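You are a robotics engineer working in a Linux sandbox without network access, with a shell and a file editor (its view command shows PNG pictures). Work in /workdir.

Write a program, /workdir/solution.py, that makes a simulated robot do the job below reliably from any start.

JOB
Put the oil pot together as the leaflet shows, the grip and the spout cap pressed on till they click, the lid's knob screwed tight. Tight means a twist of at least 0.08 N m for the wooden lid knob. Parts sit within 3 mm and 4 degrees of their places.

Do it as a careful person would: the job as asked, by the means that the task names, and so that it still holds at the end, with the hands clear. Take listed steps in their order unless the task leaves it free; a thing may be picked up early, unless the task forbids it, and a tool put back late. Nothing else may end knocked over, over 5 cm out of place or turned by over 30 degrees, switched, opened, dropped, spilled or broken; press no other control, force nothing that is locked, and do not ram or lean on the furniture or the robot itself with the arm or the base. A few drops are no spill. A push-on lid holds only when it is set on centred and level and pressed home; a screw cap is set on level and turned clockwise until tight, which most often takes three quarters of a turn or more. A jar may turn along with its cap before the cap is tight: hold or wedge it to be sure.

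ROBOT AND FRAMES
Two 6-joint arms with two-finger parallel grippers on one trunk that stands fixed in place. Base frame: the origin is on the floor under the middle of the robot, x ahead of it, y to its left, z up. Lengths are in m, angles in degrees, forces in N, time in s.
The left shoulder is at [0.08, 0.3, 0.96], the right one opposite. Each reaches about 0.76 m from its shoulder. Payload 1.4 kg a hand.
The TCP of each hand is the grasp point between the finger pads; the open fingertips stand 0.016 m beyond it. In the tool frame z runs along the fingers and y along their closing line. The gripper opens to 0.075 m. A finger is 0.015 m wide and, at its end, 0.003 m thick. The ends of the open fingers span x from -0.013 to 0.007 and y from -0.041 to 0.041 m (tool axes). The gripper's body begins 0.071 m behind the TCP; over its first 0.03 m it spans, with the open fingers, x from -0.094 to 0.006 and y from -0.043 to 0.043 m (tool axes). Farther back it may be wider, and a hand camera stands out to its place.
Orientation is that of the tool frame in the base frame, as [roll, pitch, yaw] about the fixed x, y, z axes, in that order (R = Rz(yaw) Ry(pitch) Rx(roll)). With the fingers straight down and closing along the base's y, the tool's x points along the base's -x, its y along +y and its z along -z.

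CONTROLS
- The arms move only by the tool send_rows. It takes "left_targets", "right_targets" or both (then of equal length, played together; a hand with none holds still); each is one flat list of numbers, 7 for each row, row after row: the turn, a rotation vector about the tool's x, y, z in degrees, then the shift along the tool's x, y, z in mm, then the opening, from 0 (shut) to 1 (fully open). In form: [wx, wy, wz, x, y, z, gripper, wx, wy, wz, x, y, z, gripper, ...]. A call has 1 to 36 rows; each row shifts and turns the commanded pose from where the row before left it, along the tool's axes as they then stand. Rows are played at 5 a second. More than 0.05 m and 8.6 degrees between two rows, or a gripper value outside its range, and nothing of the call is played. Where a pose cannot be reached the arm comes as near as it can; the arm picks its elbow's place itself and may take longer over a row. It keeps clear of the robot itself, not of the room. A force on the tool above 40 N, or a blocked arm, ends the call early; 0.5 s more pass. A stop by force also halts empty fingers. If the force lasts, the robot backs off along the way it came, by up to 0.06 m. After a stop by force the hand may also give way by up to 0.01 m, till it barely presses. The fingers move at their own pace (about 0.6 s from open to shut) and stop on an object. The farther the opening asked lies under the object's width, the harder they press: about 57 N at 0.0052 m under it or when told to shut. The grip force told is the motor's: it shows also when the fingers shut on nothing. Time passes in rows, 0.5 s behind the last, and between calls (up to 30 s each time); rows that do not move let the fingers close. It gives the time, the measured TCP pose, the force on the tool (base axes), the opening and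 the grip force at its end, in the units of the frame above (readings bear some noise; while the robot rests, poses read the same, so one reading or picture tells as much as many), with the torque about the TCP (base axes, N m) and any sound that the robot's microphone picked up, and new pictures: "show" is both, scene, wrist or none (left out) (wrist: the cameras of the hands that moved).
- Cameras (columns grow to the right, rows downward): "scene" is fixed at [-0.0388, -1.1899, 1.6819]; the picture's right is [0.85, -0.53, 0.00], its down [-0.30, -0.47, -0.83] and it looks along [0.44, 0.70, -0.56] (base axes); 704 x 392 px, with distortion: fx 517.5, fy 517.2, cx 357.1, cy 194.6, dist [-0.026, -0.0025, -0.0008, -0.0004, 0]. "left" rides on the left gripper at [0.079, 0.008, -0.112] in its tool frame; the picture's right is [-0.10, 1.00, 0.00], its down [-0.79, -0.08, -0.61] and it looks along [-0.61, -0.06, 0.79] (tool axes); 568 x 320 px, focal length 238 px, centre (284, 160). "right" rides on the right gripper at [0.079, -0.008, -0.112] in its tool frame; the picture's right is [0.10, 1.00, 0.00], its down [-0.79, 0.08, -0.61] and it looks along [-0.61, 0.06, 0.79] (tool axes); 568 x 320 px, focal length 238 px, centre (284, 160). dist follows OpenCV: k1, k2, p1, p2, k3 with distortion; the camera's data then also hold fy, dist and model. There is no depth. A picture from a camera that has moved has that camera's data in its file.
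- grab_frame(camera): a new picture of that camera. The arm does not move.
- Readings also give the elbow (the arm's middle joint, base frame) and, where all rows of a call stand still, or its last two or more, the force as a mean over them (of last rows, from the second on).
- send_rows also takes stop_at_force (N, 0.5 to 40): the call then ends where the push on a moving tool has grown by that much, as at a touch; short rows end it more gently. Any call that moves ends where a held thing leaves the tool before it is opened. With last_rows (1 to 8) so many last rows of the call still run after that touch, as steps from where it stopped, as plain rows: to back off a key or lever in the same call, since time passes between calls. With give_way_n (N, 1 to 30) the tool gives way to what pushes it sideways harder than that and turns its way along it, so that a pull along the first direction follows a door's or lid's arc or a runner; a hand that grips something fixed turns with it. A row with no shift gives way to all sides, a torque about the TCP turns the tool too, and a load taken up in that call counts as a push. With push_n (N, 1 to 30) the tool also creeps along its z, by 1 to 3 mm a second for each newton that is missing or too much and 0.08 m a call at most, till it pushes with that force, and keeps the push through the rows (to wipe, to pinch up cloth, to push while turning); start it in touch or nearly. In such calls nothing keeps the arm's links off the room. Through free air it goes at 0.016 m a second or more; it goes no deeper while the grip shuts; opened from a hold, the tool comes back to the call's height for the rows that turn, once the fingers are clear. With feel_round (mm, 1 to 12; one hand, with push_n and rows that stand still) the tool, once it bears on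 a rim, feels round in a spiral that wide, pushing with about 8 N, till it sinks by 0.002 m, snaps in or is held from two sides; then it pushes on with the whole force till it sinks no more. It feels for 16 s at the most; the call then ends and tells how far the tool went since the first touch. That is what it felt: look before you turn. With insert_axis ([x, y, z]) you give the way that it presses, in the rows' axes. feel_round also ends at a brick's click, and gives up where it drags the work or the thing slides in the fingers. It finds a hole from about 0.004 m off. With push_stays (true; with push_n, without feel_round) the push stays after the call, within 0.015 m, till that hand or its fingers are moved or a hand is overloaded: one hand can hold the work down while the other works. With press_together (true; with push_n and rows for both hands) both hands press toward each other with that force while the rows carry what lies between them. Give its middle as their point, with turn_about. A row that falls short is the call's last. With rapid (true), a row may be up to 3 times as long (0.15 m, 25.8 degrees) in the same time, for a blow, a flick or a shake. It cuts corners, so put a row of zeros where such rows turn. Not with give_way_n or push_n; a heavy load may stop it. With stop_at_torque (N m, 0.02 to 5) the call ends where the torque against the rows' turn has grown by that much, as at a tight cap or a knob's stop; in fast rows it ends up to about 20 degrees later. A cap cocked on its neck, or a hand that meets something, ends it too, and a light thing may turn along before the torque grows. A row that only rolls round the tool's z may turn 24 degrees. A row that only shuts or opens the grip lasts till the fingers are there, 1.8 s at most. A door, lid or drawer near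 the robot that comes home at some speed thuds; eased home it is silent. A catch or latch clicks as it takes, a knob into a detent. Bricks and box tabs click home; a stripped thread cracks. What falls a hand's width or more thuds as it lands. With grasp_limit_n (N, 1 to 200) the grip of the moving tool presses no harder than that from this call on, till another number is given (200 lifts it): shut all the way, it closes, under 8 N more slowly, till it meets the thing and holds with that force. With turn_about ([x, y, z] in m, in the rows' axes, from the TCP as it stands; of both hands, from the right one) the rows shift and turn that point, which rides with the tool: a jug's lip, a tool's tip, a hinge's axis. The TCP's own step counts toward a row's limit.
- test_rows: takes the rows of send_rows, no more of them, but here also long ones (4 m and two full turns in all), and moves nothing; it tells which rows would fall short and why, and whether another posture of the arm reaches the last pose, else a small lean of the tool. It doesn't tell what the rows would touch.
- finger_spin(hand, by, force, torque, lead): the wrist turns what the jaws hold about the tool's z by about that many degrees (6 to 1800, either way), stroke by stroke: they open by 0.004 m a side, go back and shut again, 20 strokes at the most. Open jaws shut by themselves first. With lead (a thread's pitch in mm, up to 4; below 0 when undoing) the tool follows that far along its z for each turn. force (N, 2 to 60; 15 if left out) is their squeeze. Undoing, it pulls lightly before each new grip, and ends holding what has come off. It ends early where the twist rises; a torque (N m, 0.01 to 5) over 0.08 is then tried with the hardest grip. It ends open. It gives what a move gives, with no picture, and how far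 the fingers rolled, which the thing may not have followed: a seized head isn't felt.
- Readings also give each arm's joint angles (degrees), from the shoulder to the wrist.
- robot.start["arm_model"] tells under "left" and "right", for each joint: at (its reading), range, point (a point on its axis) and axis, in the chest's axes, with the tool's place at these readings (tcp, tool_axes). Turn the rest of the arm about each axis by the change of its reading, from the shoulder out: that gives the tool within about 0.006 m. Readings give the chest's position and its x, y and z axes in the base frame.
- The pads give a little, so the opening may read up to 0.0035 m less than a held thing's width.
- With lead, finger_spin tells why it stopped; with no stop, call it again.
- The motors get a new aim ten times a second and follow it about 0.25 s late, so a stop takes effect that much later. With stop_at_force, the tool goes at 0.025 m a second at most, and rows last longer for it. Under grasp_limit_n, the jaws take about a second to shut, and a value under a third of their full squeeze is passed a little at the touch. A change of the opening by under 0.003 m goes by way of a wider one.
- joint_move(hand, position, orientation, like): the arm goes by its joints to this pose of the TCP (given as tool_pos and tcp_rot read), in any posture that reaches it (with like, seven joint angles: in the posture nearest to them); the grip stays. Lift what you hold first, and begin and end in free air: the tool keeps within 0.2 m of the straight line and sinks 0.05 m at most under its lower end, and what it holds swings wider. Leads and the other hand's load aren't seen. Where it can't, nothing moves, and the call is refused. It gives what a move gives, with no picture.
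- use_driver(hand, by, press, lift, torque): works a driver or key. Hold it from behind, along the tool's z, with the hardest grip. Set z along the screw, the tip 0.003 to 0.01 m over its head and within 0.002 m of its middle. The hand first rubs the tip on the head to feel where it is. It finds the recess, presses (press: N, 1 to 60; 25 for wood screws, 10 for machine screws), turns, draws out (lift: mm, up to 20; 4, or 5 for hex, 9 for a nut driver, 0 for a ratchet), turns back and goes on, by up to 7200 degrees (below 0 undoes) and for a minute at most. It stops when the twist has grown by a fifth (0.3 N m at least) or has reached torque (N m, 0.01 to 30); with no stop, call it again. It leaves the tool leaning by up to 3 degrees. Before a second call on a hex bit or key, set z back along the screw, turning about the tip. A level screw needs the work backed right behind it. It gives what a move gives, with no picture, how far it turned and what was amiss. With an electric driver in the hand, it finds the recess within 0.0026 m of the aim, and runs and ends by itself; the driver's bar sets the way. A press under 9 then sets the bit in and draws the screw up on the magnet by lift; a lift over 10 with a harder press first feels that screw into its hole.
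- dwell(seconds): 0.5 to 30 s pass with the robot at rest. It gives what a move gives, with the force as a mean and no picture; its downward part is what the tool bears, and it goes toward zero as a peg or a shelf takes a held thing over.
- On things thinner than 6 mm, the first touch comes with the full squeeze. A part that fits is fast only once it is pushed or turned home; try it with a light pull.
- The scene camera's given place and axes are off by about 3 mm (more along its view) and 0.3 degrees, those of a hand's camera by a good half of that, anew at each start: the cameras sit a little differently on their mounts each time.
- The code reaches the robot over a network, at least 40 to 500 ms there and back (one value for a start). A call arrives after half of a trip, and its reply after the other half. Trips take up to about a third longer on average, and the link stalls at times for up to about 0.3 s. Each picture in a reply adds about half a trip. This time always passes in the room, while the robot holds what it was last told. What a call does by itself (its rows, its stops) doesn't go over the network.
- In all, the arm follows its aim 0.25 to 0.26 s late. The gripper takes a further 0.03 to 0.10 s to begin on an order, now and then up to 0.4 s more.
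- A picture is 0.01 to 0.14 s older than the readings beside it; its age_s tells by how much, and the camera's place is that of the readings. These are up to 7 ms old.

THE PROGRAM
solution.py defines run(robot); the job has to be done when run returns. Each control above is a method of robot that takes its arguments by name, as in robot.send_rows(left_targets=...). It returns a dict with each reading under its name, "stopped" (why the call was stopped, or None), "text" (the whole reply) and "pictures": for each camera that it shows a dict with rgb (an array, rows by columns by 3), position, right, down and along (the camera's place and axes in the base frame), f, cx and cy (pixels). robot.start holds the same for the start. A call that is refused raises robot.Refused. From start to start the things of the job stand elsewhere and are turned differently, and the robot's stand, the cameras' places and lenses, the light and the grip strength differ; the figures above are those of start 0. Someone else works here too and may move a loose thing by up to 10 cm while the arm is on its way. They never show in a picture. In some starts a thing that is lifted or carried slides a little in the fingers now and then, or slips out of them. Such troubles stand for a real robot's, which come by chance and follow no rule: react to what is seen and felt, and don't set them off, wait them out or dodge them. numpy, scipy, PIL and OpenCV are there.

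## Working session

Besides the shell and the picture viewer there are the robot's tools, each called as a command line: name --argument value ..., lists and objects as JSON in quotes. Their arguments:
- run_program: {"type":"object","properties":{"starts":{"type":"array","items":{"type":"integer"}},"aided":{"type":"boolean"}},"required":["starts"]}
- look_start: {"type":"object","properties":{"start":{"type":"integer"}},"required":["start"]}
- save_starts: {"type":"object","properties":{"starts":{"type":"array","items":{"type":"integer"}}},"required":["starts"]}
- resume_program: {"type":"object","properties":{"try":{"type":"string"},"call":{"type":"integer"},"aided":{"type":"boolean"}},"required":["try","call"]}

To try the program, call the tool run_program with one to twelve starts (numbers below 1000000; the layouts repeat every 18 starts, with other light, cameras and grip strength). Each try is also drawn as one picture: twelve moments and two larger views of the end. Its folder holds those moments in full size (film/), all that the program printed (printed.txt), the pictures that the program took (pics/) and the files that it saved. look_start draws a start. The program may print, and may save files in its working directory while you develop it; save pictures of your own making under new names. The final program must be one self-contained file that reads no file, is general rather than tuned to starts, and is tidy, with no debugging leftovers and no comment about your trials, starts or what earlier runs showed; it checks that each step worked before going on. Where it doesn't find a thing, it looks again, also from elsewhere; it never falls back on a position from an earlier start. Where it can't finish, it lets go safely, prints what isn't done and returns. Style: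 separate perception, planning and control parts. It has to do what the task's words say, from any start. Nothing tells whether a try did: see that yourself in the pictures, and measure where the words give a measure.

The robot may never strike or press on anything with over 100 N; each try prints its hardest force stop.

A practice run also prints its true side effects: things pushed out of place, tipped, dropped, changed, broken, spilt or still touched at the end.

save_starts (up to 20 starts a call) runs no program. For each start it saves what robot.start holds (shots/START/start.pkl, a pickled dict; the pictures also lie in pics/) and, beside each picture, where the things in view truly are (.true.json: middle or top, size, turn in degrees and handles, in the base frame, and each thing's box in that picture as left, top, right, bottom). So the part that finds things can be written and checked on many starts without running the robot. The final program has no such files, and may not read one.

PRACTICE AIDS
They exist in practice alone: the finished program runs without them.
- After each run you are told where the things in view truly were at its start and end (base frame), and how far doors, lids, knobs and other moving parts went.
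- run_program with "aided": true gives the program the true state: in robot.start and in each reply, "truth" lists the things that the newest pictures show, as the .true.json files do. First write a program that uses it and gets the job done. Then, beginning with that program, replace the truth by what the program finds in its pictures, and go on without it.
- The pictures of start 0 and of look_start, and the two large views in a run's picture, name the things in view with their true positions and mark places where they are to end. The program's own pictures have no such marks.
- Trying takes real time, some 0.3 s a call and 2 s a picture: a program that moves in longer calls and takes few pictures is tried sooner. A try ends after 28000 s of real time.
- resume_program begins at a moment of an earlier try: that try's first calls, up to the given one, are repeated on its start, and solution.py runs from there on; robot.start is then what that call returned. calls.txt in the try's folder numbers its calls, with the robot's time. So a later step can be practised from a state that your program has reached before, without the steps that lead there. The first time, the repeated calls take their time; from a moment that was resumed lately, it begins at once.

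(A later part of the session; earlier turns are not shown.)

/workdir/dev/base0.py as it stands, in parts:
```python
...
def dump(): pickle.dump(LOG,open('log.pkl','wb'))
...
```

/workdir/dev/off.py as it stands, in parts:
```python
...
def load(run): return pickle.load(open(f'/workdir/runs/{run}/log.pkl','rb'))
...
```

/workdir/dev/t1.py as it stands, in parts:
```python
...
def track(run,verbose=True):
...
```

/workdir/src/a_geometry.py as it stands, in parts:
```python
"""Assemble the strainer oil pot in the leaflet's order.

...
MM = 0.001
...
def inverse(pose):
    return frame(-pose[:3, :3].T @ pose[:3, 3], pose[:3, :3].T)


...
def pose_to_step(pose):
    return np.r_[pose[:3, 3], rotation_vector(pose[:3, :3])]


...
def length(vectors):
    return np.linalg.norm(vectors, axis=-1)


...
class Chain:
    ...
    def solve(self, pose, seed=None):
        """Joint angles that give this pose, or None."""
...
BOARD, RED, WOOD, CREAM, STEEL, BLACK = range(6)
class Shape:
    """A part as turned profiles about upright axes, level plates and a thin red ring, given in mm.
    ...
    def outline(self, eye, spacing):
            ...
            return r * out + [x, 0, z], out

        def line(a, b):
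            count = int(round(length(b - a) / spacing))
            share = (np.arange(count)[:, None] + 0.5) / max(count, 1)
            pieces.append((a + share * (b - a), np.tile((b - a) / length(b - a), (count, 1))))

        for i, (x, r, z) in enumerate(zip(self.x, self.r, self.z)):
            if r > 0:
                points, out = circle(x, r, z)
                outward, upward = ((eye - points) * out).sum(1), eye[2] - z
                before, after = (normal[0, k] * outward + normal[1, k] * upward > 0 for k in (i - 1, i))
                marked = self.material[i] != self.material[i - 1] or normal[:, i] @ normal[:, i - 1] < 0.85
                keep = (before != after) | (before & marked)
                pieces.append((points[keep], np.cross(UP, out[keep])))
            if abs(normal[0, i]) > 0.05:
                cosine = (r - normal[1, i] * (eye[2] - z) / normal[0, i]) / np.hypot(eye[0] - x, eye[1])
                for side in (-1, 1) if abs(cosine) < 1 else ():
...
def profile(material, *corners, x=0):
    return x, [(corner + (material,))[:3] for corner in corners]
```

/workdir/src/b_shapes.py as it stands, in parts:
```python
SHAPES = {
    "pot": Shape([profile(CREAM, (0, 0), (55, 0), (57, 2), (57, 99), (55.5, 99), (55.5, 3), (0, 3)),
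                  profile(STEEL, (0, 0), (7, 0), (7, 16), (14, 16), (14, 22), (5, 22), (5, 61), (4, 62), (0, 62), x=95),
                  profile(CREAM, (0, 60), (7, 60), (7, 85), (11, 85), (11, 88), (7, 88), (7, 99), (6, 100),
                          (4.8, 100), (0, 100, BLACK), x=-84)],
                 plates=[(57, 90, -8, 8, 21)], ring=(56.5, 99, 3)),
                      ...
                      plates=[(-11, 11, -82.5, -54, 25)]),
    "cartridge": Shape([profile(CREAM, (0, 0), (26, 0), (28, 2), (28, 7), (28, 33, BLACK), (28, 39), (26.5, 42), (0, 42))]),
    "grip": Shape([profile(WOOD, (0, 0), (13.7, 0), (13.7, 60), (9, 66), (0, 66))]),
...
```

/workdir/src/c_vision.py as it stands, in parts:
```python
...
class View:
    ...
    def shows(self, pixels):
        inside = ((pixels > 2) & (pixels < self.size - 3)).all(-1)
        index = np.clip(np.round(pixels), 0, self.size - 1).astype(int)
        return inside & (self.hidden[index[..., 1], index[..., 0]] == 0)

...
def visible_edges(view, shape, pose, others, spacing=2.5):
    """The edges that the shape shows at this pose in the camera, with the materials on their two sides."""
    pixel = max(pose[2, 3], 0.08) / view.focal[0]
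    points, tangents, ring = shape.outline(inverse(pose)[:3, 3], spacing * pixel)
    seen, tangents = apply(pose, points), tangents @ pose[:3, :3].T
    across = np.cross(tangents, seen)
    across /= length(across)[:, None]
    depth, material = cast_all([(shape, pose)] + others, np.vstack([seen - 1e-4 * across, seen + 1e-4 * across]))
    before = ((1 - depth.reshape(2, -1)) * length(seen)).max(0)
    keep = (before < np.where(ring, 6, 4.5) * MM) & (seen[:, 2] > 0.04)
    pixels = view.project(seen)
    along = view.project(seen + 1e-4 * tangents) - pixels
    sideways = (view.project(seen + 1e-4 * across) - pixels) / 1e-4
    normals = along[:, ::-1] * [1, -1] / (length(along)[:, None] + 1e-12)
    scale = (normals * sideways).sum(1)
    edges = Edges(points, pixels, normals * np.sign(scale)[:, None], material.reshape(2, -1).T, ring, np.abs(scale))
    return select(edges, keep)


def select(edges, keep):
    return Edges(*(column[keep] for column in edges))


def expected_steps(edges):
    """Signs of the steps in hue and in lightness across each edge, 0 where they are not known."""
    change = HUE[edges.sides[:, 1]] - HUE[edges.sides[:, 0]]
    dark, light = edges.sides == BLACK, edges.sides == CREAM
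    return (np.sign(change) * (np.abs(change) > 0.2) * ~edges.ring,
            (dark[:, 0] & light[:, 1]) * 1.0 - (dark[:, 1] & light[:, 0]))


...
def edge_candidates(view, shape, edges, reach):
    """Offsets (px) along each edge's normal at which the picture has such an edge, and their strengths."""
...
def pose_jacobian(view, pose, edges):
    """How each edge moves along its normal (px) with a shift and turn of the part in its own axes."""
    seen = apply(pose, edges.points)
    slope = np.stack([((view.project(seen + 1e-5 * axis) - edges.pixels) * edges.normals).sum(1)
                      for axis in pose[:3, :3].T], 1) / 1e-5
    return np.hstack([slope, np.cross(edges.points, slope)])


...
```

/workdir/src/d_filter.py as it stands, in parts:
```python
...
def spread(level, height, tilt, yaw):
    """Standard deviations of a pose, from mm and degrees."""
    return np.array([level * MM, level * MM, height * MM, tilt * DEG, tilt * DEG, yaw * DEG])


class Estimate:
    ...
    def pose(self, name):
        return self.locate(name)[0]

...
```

View /workdir/pics/a.png

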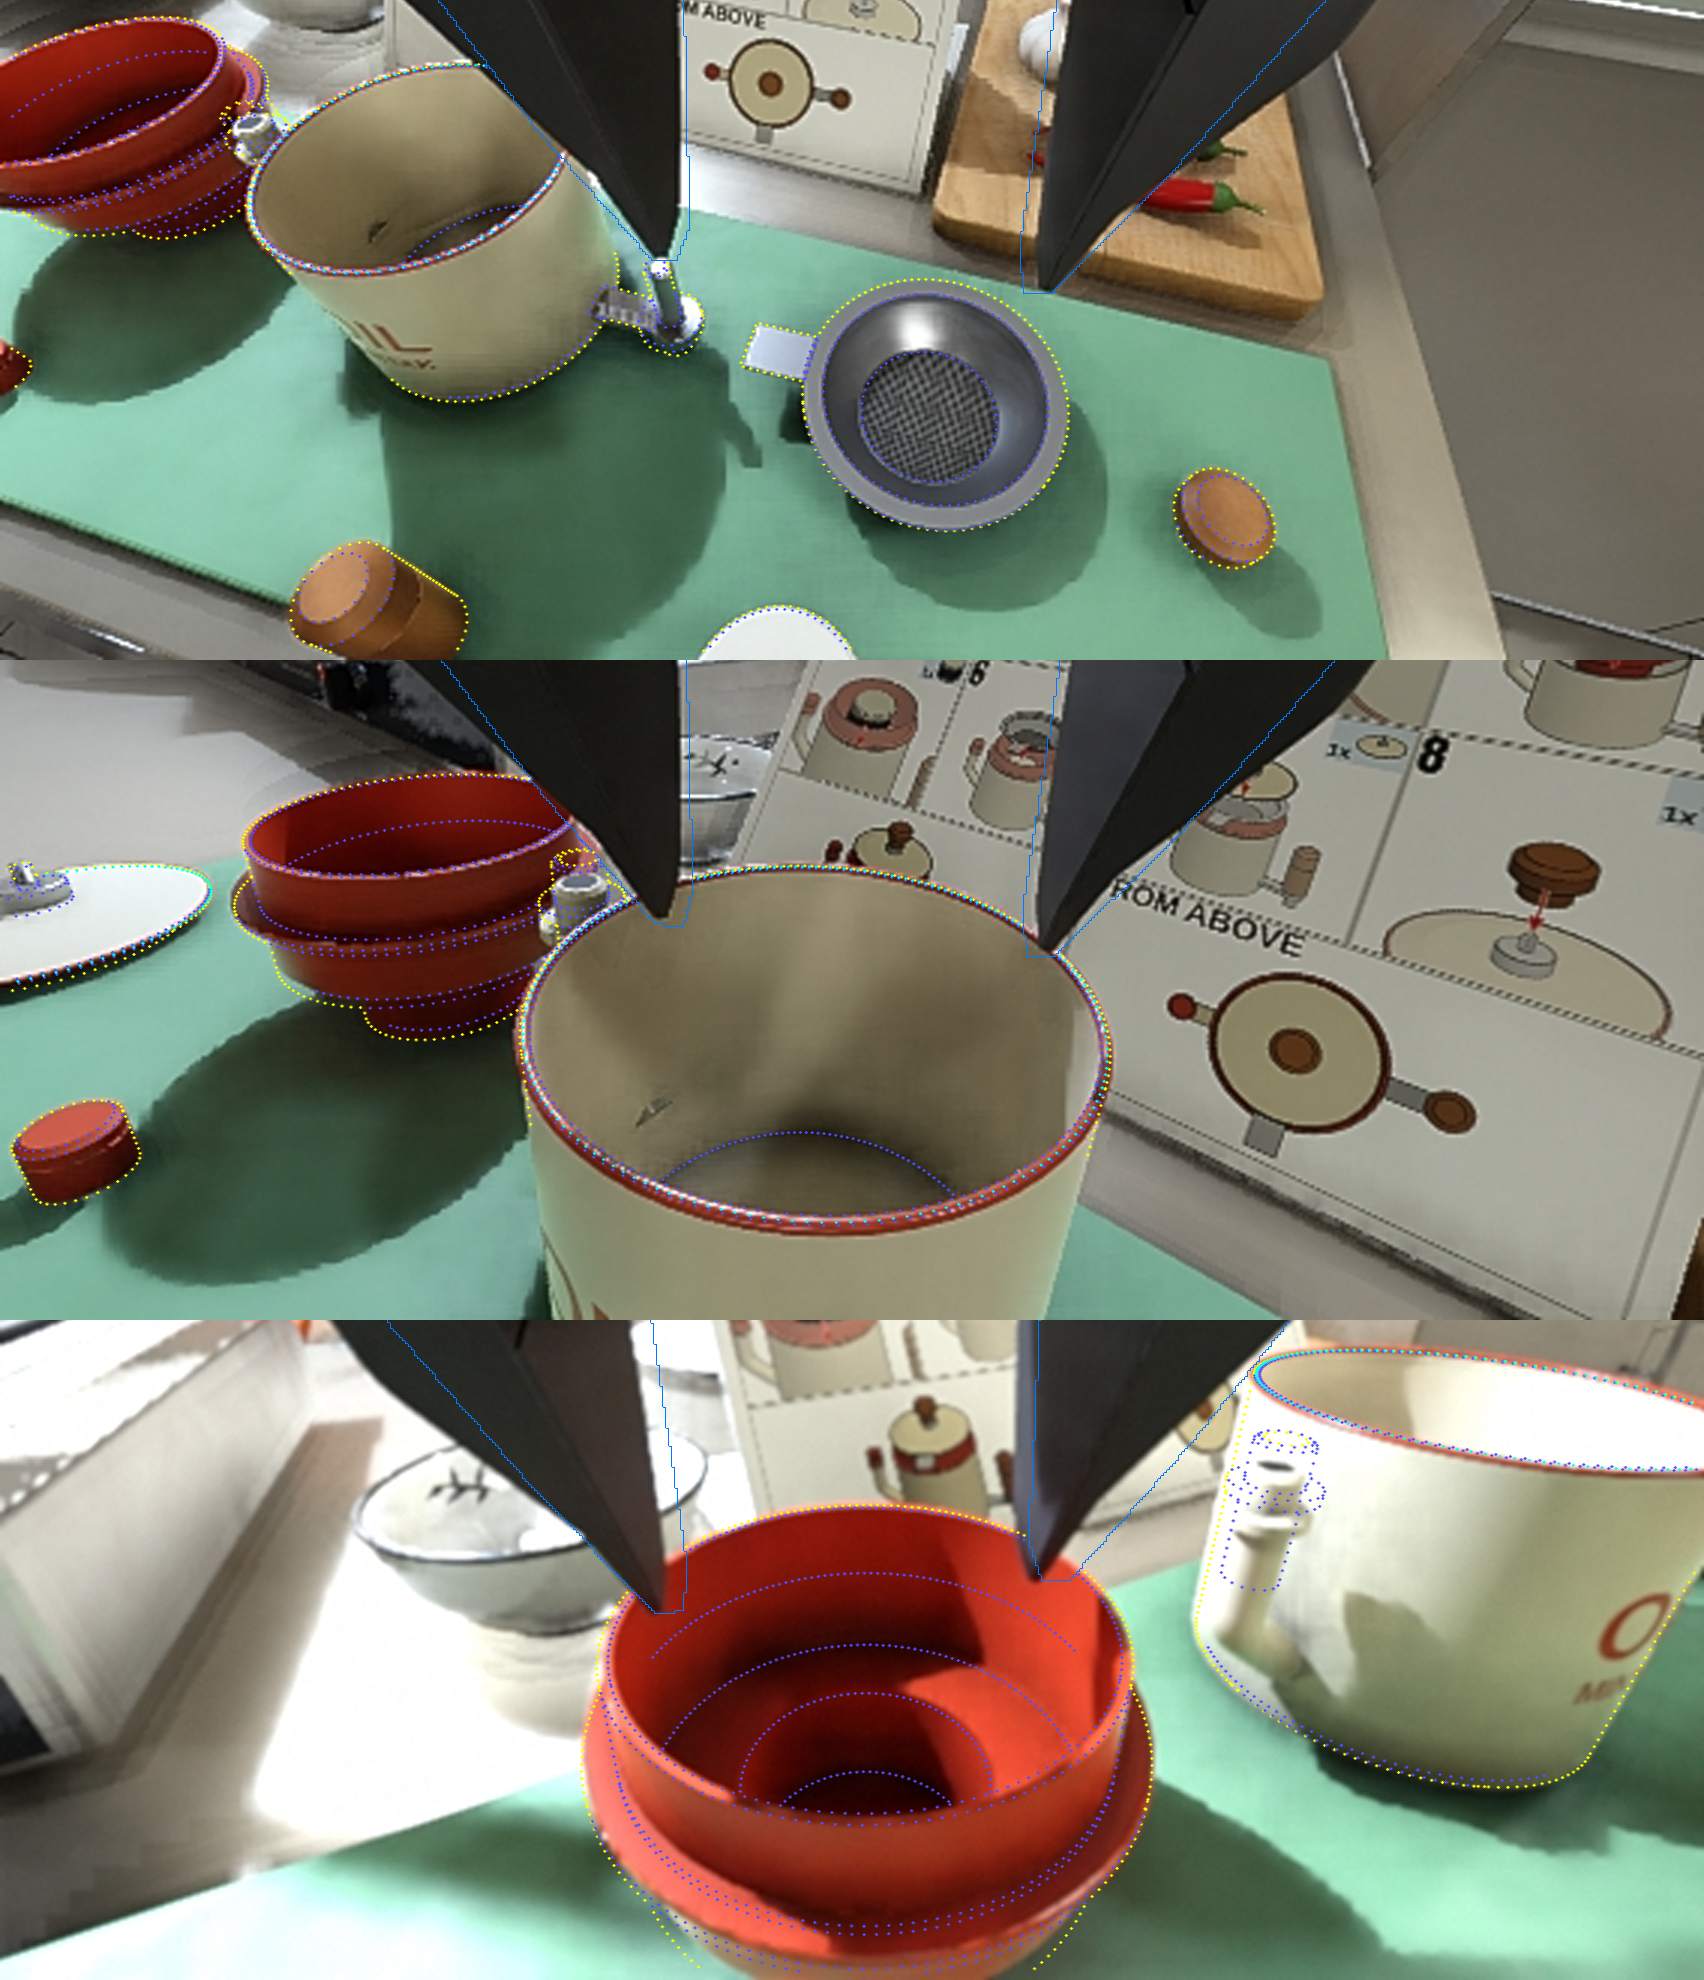

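```bash
cd /workdir && python3 - <<'EOF'
import re
p='src/c_vision.py'; s=open(p).read()
s=s.replace('''    before = ((1 - depth.reshape(2, -1)) * length(seen)).max(0)
    keep = (before < np.where(ring, 6, 4.5) * MM) & (seen[:, 2] > 0.04)''','''    buried = ((1 - depth.reshape(2, -1)) * length(seen)).min(0)
    keep = (buried < np.where(ring, 3, 0.5) * MM) & (seen[:, 2] > 0.04)''')
open(p,'w').write(s)
p='src/a_geometry.py'; s=open(p).read()
s=s.replace('''            if r > 0:
                points, out''','''            if r > 0 and (self.ring is None or length(self.ring[:2] - [r, z]) > self.ring[2]):
                points, out''')
open(p,'w').write(s)
EOF
cat > dev/geo.py <<'EOF'
__name__='x'
exec(open('/workdir/dev/t1.py').read())
import json
TEMPL={
'pot':('''Shape([profile(CREAM, (0, 0), ({rb}, 0), ({rw}, {zb}), ({rw}, {zr}), ({ri}, {zr}), ({ri}, 3), (0, 3)),
                  profile(STEEL, (0, 0), ({fr}, 0), ({fr}, {cz0}), ({cr}, {cz0}), ({cr}, {cz1}), ({pr}, {cz1}), ({pr}, {pz0}),
                          ({pr1}, {pz1}), (0, {pz1}), x={px}),
                  profile(CREAM, (0, 60), ({tr}, 60), ({tr}, {sz0}), ({sr}, {sz0}), ({sr}, {sz1}), ({nr}, {sz1}), ({nr}, {nz0}),
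                          ({nr1}, {nz1}), ({hr}, {nz1}), (0, {nz1}, BLACK), x={sx})],
                 plates=[(57, 88, -{aw}, {aw}, {az})], ring=({rr}, {zr}, 3))''',
 dict(rb=55,rw=57,zb=2,zr=99,ri=55,fr=7,cz0=16,cr=14,cz1=22,pr=5,pz0=61,pr1=4,pz1=62,px=95,tr=7,sz0=80,sr=11,sz1=83,nr=7,nz0=94,nr1=6,nz1=95,hr=4.8,sx=-84,aw=8,az=21,rr=56.5)),
'cup':('''Shape([profile(RED, (0, 0), ({fr}, 0), ({fr}, {z1}), ({r1}, {z1}), ({r2}, {z2}), ({r2}, {z3}), ({rf}, {z3}), ({rf}, {z4}),
                          ({r3}, {z4}), ({r3}, {zt}), ({r4}, {zt}), ({r4}, {z5}), ({r5}, {z6}), ({r5}, {z7}), (0, {z7}))])''',
 dict(fr=31.5,z1=30,r1=50,r2=53,z2=33,z3=54,rf=60,z4=56,r3=53.5,zt=78,r4=51.5,z5=33,r5=29.5,z6=33,z7=3)),
'lid':('''Shape([profile(CREAM, (0, 0), ({r0}, 0), ({r0}, {zr}), ({rr}, {zr}), ({rb}, {z1}), ({rb}, {z2}, STEEL), ({rs}, {z2}, STEEL),
                          ({rs}, {z3}, STEEL), (0, {z3}, STEEL))], ring=({rr}, {zr}, 2))''',
 dict(r0=44,zr=9,rr=55.3,rb=11,z1=17,z2=25,rs=3,z3=35)),
'strainer':('''Shape([profile(STEEL, (0, 0), ({r0}, 0), ({r1}, {z1}), ({rf}, {z1}), ({rf}, {zt}), ({r2}, {zt}), ({r3}, {z3}), (0, {z3}))],
                      plates=[(-{aw}, {aw}, -{al}, -54, {az})])''',dict(r0=31,r1=49,z1=23.5,rf=55.5,zt=25,r2=47,r3=30,z3=2,aw=11,al=82.5,az=25)),
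'cartridge':('''Shape([profile(CREAM, (0, 0), ({r0}, 0), ({r1}, {z0}), ({r1}, {z1}), ({r1}, {z2}, BLACK), ({r1}, {z3}), ({r2}, {zt}),
                                (0, {zt}))])''',dict(r0=26,r1=28,z0=2,z1=7,z2=33,z3=39,r2=26.5,zt=42)),
'grip':('''Shape([profile(WOOD, (0, 0), ({r}, 0), ({r}, {z1}), ({r2}, {zt}), (0, {zt}))])''',dict(r=13.7,z1=60,r2=9,zt=66)),
'knob':('''Shape([profile(WOOD, (0, 0), ({r0}, 0), ({r0}, {z0}), ({r}, {z1}), ({r}, {z2}), ({r2}, {zt}), (0, {zt}))])''',dict(r0=11,z0=12,r=16.8,z1=13,z2=22,r2=12.5,zt=26)),
'cap':('''Shape([profile(RED, (0, 0), ({r}, 0), ({r}, {z1}), ({r2}, {zt}), (0, {zt}))])''',dict(r=10.8,z1=16.5,r2=9.5,zt=18)),
}
FIX={'cup':['zt'],'lid':['z3'],'cartridge':['zt'],'grip':['zt'],'knob':['zt'],'cap':['zt'],'pot':['ri'],'strainer':['zt']}
PAR={n:{k:float(x) for k,x in v[1].items()} for n,v in TEMPL.items()}
if os.path.exists('/workdir/dev/par.json'):
    for n,v in json.load(open('/workdir/dev/par.json')).items(): PAR[n].update({k:x for k,x in v.items() if k in PAR[n]})
def build(n,p): return eval(TEMPL[n][0].format(**p))
def dpoints(n,pts,ring):
    s=build(n,PAR[n]); rho=np.hypot(pts[:,:1]-s.x,pts[:,1:2]); t=np.clip(((rho-s.r)*s.dr+(pts[:,2:]-s.z)*s.dz)/(s.dr**2+s.dz**2),0,1)
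    d=np.hypot(rho-s.r-t*s.dr,pts[:,2:]-s.z-t*s.dz); k=d.argmin(1); I=np.arange(len(pts)); t=t[I,k]; plate=(d[I,k]>1e-4)&~ring
    u=np.c_[pts[:,0]-s.x[k],pts[:,1],0*t]/rho[I,k][:,None]
    def pos(a):
        P=u*(a.r[k]+t*a.dr[k])[:,None]+np.c_[a.x[k],0*t,a.z[k]+t*a.dz[k]]
        if ring.any(): P[ring]=u[ring]*a.ring[0]+[0,0,a.ring[1]]
        if plate.any():
            o=s.plates[0];b=a.plates[0]; P[plate]=np.c_[b[0]+(pts[plate,0]-o[0])/(o[1]-o[0])*(b[1]-b[0]),b[2]+(pts[plate,1]-o[2])/(o[3]-o[2])*(b[3]-b[2]),0*t[plate]+b[4]]
        return P
    return np.stack([(pos(build(n,dict(PAR[n],**{q:v+0.01})))-pos(s))/0.01 for q,v in PAR[n].items()],-1)
for it in range(int(sys.argv[1])):
    for n in PAR: SHAPES[n]=build(n,PAR[n])
    out=sum((track(r,False) for r in sys.argv[2:]),[])
    for n in PAR:
        m=len(PAR[n]); data=[]
        for i,v,P,fits in out:
            if n not in fits or v.camera=='scene' or length(fits[n].pose[:3,3])>0.33: continue
            T=fits[n].pose; e=visible_edges(v,SHAPES[n],T,[(SHAPES[k],P[k]) for k in P if k!=n],1.5); e=select(e,v.shows(e.pixels))
            o,st=edge_candidates(v,SHAPES[n],e,6); Jp=pose_jacobian(v,T,e); Js=np.einsum('ni,nik->nk',Jp[:,:3],dpoints(n,e.points,e.ring))
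            data.append([o,st,np.c_[Jp,expected_steps(e)[0]],Js,np.zeros(len(o)),np.r_[pose_to_step(inverse(T)@P[n]),0]])
        W0=np.diag(1/np.r_[spread(1,1,0.4,0.4),0.15]**2); w=np.array([1e4 if q in FIX[n] else 1/1.5**2 for q in PAR[n]]); d0=np.array([TEMPL[n][1][q]-v for q,v in PAR[n].items()])
        for width in (2.5,2,1.5,1.2,1,0.8,0.7,0.7):
            H=np.diag(w);g=w*d0;back=[]
            for o,st,Jp,Js,ex,tg in data:
                lk=st*np.exp(-.5*((o-ex[:,None])/width)**2); f=o[np.arange(len(o)),lk.argmax(1)]; wt=lk.max(1)/1.0
                A=np.linalg.inv((Jp.T*wt)@Jp+W0);B=(Jp.T*wt)@Js;gp=(Jp.T*wt)@f+W0@tg
                H+=(Js.T*wt)@Js-B.T@A@B; g+=(Js.T*wt)@f-B.T@A@gp; back.append((A,B,gp))
            d=np.linalg.solve(H,g)
            for D,(A,B,gp) in zip(data,back): D[4]=D[2]@A@(gp-B@d)+D[3]@d
        sd=np.sqrt(np.diag(np.linalg.inv(H)))
        for q,x in zip(PAR[n],d): PAR[n][q]+=x
        if it==int(sys.argv[1])-1: print(n,len(data),' '.join(f'{q}={v:.1f}({s:.1f})' for (q,v),s in zip(PAR[n].items(),sd)))
json.dump(PAR,open('/workdir/dev/par.json','w'))
open('/workdir/src/b_shapes.py','w').write('SHAPES = {\n'+''.join(f'    "{n}": '+TEMPL[n][0].format(**{q:f'{round(v,1):g}' for q,v in PAR[n].items()})+',\n' for n in PAR)+'}\n\n')
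EOF
export OMP_NUM_THREADS=1; time python3 dev/geo.py 4 004_start5 004_start2 005_start4 | tail -17; python3 dev/t1.py 005_start4 8 14 72 >/dev/null
```

```text
left [-1.27  0.15 -1.71  2.61 -1.22  0.64] [ 1.19  4.46 -1.74] [-2.2   1.73  2.87  0.23 -0.29 -0.21]
right [ 0.87 -0.59  0.67 -0.86  1.54 -0.04] [ 1.22 -0.67  1.99] [ 0.11 -0.41  1.54 -0.01  0.02 -0.  ]
{'pot': [-0.4, -1.5, 1.4, 0.1], 'cup': [-0.5, -2.7, -0.1, -0.0], 'lid': [-5.1, 1.5, -0.9, 0.0], 'strainer': [0.7, -1.7, -1.0, 0.2], 'cartridge': [0.6, -0.2, 0.1, 0.0], 'grip': [0.1, 0.1, -0.1, 0.0], 'knob': [2.0, 0.7, 0.1, 0.0], 'cap': [1.6, -2.2, 0.4, 0.0]}
left [ 0.66 -2.4   3.81 -4.14 -0.14  2.33] [ 3.54 -8.    7.75] [ 0.68 -2.58 -5.84 -0.44 -0.15  0.11]
right [-1.3   0.79 -2.51  2.39 -0.49  0.4 ] [ 0.59  6.98 -4.39] [1.83 3.86 3.41 0.35 0.2  0.07]
{'pot': [1.5, -1.8, 1.2, -1.3], 'cup': [2.6, 4.3, -1.2, -0.0], 'lid': [6.0, -6.9, 1.3, -0.0], 'strainer': [2.1, -2.6, -0.7, -0.6], 'cartridge': [2.0, -2.3, -0.0, 0.0], 'grip': [-0.1, 6.2, -0.6, 0.0], 'knob': [-3.4, 1.1, 0.0, -0.0], 'cap': [-2.3, 3.4, -0.0, -0.0]}
left [-0.38  0.74 -1.87  0.4  -0.75  0.54] [0.12 2.85 0.68] [ 0.71  1.84 -0.21  0.51 -0.12 -0.15]
right [ 0.41 -5.79  6.79 -7.29 -0.59  1.22] [ 6.45 -8.62  9.07] [ 0.35 -0.85 -5.15 -0.15 -0.13 -0.11]
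{'pot': [-5.8, -1.3, 1.0, 0.7], 'cup': [0.7, 3.6, -0.4, 0.0], 'lid': [0.0, 0.0, 0.0, 0.0], 'strainer': [-2.2, 5.0, -1.0, 0.2], 'cartridge': [-5.6, 5.2, 0.1, 0.0], 'grip': [-3.0, -2.7, -0.0, -0.0], 'knob': [-3.9, -6.3, 0.1, 0.0], 'cap': [-4.5, 1.6, 0.1, -0.0]}
pot 41 rb=55.1(0.2) rw=57.5(0.0) zb=1.9(0.1) zr=97.4(0.1) ri=55.0(0.0) fr=3.7(0.5) cz0=13.1(0.3) cr=11.9(0.1) cz1=20.4(0.2) pr=4.8(0.0) pz0=58.9(0.1) pr1=3.6(0.1) pz1=60.7(0.1) px=96.2(0.1) tr=7.4(0.1) sz0=76.8(0.1) sr=10.8(0.0) sz1=80.7(0.1) nr=6.9(0.0) nz0=89.9(0.1) nr1=4.3(0.0) nz1=91.6(0.1) hr=4.3(0.0) sx=-83.4(0.1) aw=8.0(0.1) az=18.3(0.2) rr=56.5(0.0)
cup 26 fr=30.5(0.1) z1=32.1(0.1) r1=51.2(0.3) r2=51.9(0.1) z2=32.6(0.1) z3=56.1(0.1) rf=60.0(0.1) z4=58.3(0.0) r3=51.4(0.1) zt=78.0(0.0) r4=51.4(0.1) z5=32.2(0.1) r5=30.6(0.0) z6=31.9(0.1) z7=0.5(0.1)
lid 8 r0=44.0(1.5) zr=11.2(0.4) rr=56.1(0.2) rb=9.3(0.1) z1=17.0(0.4) z2=22.8(0.4) rs=2.9(0.1) z3=35.0(0.0)
strainer 20 r0=26.3(0.3) r1=47.8(0.1) z1=25.8(0.1) rf=54.9(0.1) zt=25.0(0.0) r2=47.0(0.0) r3=30.5(0.1) z3=4.1(0.1) aw=10.9(0.1) al=81.0(0.1) az=25.7(0.1)
cartridge 16 r0=25.6(0.7) r1=28.1(0.1) z0=1.3(0.1) z1=8.5(0.1) z2=33.6(0.1) z3=39.5(0.1) r2=26.5(0.1) zt=42.0(0.0)
grip 22 r=13.8(0.0) z1=60.9(0.1) r2=9.0(0.0) zt=66.0(0.0)
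knob 15 r0=10.7(0.1) z0=12.0(1.5) r=16.9(0.0) z1=12.8(0.1) z2=21.8(0.1) r2=13.0(0.1) zt=26.0(0.0)
cap 20 r=10.9(0.0) z1=15.6(0.1) r2=9.3(0.1) zt=18.0(0.0)
real	0m51.552s
user	0m50.592s
sys	0m0.812s
```

View /workdir/pics/a.png

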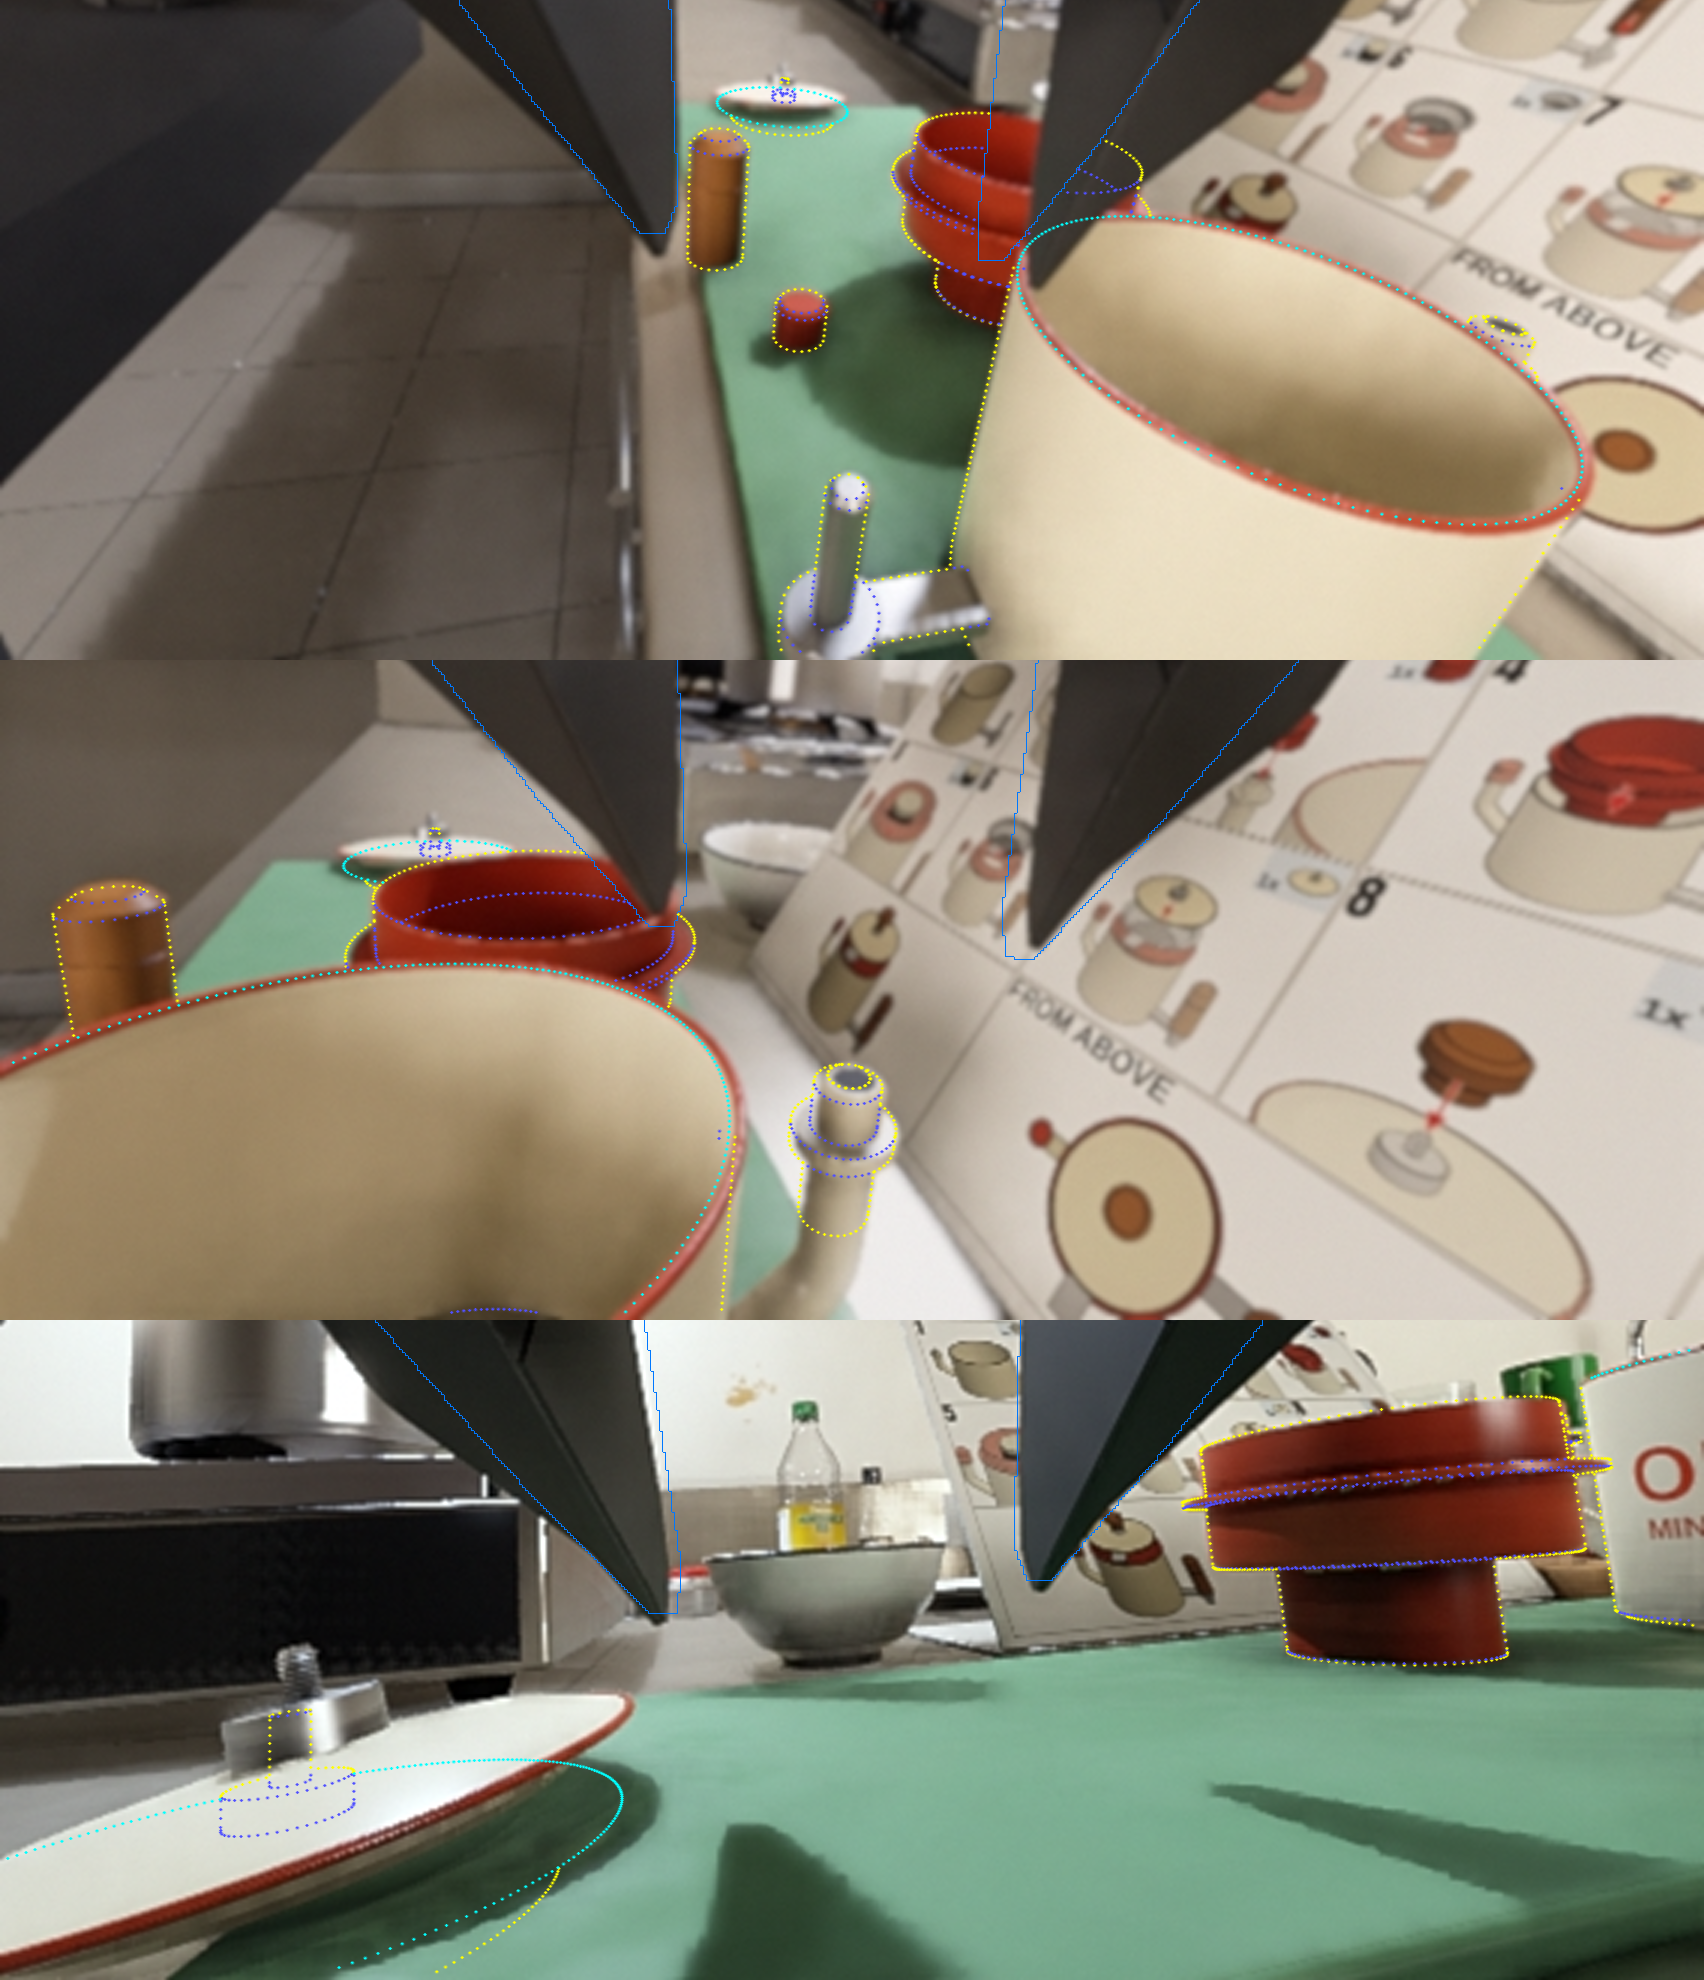

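```bash
cd /workdir && python3 - <<'EOF'
p='dev/geo.py'; s=open(p).read()
s=s.replace("dict(r0=44,zr=9,rr=55.3,rb=11,z1=17,z2=25,rs=3,z3=35)","dict(r0=36,zr=18,rr=55.3,rb=11,z1=20,z2=28,rs=3,z3=35)")
s=s.replace("sz0=80,sr=11,sz1=83,nr=7,nz0=94,nr1=6,nz1=95,hr=4.8","sz0=78,sr=11,sz1=82,nr=7,nz0=91.5,nr1=5.8,nz1=93,hr=4.4").replace("cr=14,","cr=12,").replace("px=95","px=96")
s=s.replace("dict(fr=31.5,z1=30,r1=50,r2=53,z2=33,z3=54,rf=60,z4=56,r3=53.5,zt=78,r4=51.5,z5=33,r5=29.5,z6=33,z7=3)","dict(fr=31,z1=32,r1=51,r2=52,z2=33,z3=56,rf=60,z4=58,r3=52,zt=78,r4=50.5,z5=34,r5=29.5,z6=33.5,z7=2)")
open(p,'w').write(s)
EOF
rm dev/par.json; export OMP_NUM_THREADS=1; python3 dev/geo.py 0;  python3 dev/t1.py 005_start4 70 71 72
```

```text
0 s  cup:0.94/74/2 pot:0.70/150/1 strainer:0.61/59/0 cartridge:0.83/94/1 grip:0.97/39/0 knob:1.00/46/0 cap:1.00/19/0 lid:0.32/23!
2 l  grip:1.00/39/0 lid:0.49/34!
4 r  pot:0.62/140/20 strainer:0.73/57/2 cartridge:0.78/54/0 knob:0.88/28/0
5 r  cup:0.82/37/59 pot:0.79/152! strainer:0.70/67/52 cartridge:0.69/97/6 grip:0.96/52/12 cap:1.00/16/1
6 r  cup:0.81/64/21 pot:0.72/171/14 strainer:0.74/110/13 grip:0.99/67/1 cap:0.80/28/0
7 r  cup:0.89/118/19 pot:0.68/195/52 strainer:0.43/56! grip:0.99/74/2 cap:0.93/37/2
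8 r  cup:0.77/64/52 pot:0.69/234/57 grip:1.00/57/0 cap:1.00/33/0
9 r  cup:0.86/77/5 pot:0.85/263/34 grip:0.77/47/0 cap:1.00/38/1
10 r  cup:0.85/74/2 pot:0.85/210/2 strainer:0.59/87/7 grip:0.97/71/1 cap:0.90/35/0
11 r  cup:0.77/166/7 pot:0.81/197/4 strainer:0.52/46/6 cartridge:0.58/66/4 knob:0.71/30/6
12 r  cup:0.86/98/2 pot:0.88/210/2 strainer:0.65/88/1 grip:0.99/69/1 cap:0.89/34/0
13 r  cup:0.15/16! pot:0.06/11!
14 r  cup:0.84/76/20 pot:0.46/131! grip:0.73/37/8
15 r  cup:0.85/90/2 pot:0.50/193! grip:0.36/5!
16 r  cup:0.66/76/4 pot:0.57/106!
56 r  pot:0.59/80! strainer:0.73/76! cartridge:0.75/90/58 knob:0.87/33/4
57 r  pot:0.56/74/31 strainer:0.76/73/11 cartridge:0.66/59/4 knob:0.69/47/4
58 r  pot:0.58/75/7 strainer:0.65/66/5 cartridge:0.45/35! knob:0.94/65/1
59 r  pot:0.57/70/4 strainer:0.58/74/3 cartridge:0.64/54/1 knob:0.93/63/3
62 r  strainer:0.29/13! cartridge:0.64/77! knob:0.05/2!
63 r  strainer:0.29/13! cartridge:0.63/76! knob:0.03/1!
64 r  strainer:0.27/12! cartridge:0.64/78! knob:0.05/2!
65 r  strainer:0.29/13! cartridge:0.60/72! knob:0.05/2!
66 l  grip:1.00/42/0 lid:0.39/32!
67 l  grip:1.00/42/0 lid:0.52/28/4
68 l  grip:1.00/41/0 lid:0.50/33!
69 l  grip:1.00/41/0 lid:0.49/33!
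70 l  cup:0.94/150/7 grip:0.97/34/3 lid:0.50/60!
71 l  cup:0.84/121/10 lid:0.13/25!
72 l  cup:0.82/190/21 pot:0.63/51/11 lid:0.17/42!
73 l  cup:0.85/171/9 pot:0.56/70/2 grip:0.84/77/7 cap:1.00/37/1
74 l  cup:0.98/187/3 pot:0.66/176/6 grip:0.86/18/2 cap:0.93/25/0
75 l  cup:1.00/58/12 pot:0.66/191/18
78 s  cup:0.94/63/0 pot:0.68/146/1 strainer:0.60/58/0 cartridge:0.81/92/0 grip:0.97/39/0 knob:1.00/46/0 cap:1.00/19/0 lid:0.32/23!
78 l  cup:1.00/56/1 pot:0.66/190/10
79 s  cup:0.94/64/0 pot:0.68/146/0 strainer:0.60/58/0 cartridge:0.81/92/0 grip:0.97/39/0 knob:1.00/46/0 cap:1.00/19/0 lid:0.31/22!
79 l  cup:1.00/56/1 pot:0.68/167/3
left [-0.55  0.34 -0.67  0.05 -0.69  0.53] [-0.26  1.46  0.35] [ 0.17  1.69  1.1   0.44 -0.3  -0.25]
right [ 0.64 -6.91  7.78 -7.29 -0.58  1.33] [  8.77 -11.4    9.73] [-1.43 -0.57 -4.86 -0.06 -0.1  -0.12]
{'pot': [-4.6, -1.0, -0.1, 0.8], 'cup': [0.2, 2.8, -0.0, -0.0], 'lid': [-1.2, 0.1, 0.0, -0.0], 'strainer': [-2.0, 4.7, -0.7, 0.4], 'cartridge': [-4.4, 4.7, 0.2, 0.0], 'grip': [-1.9, -2.2, 0.2, -0.0], 'knob': [-4.2, -4.8, 0.2, 0.0], 'cap': [-3.6, 1.1, 0.0, -0.0]}
3.2594103813171387
```

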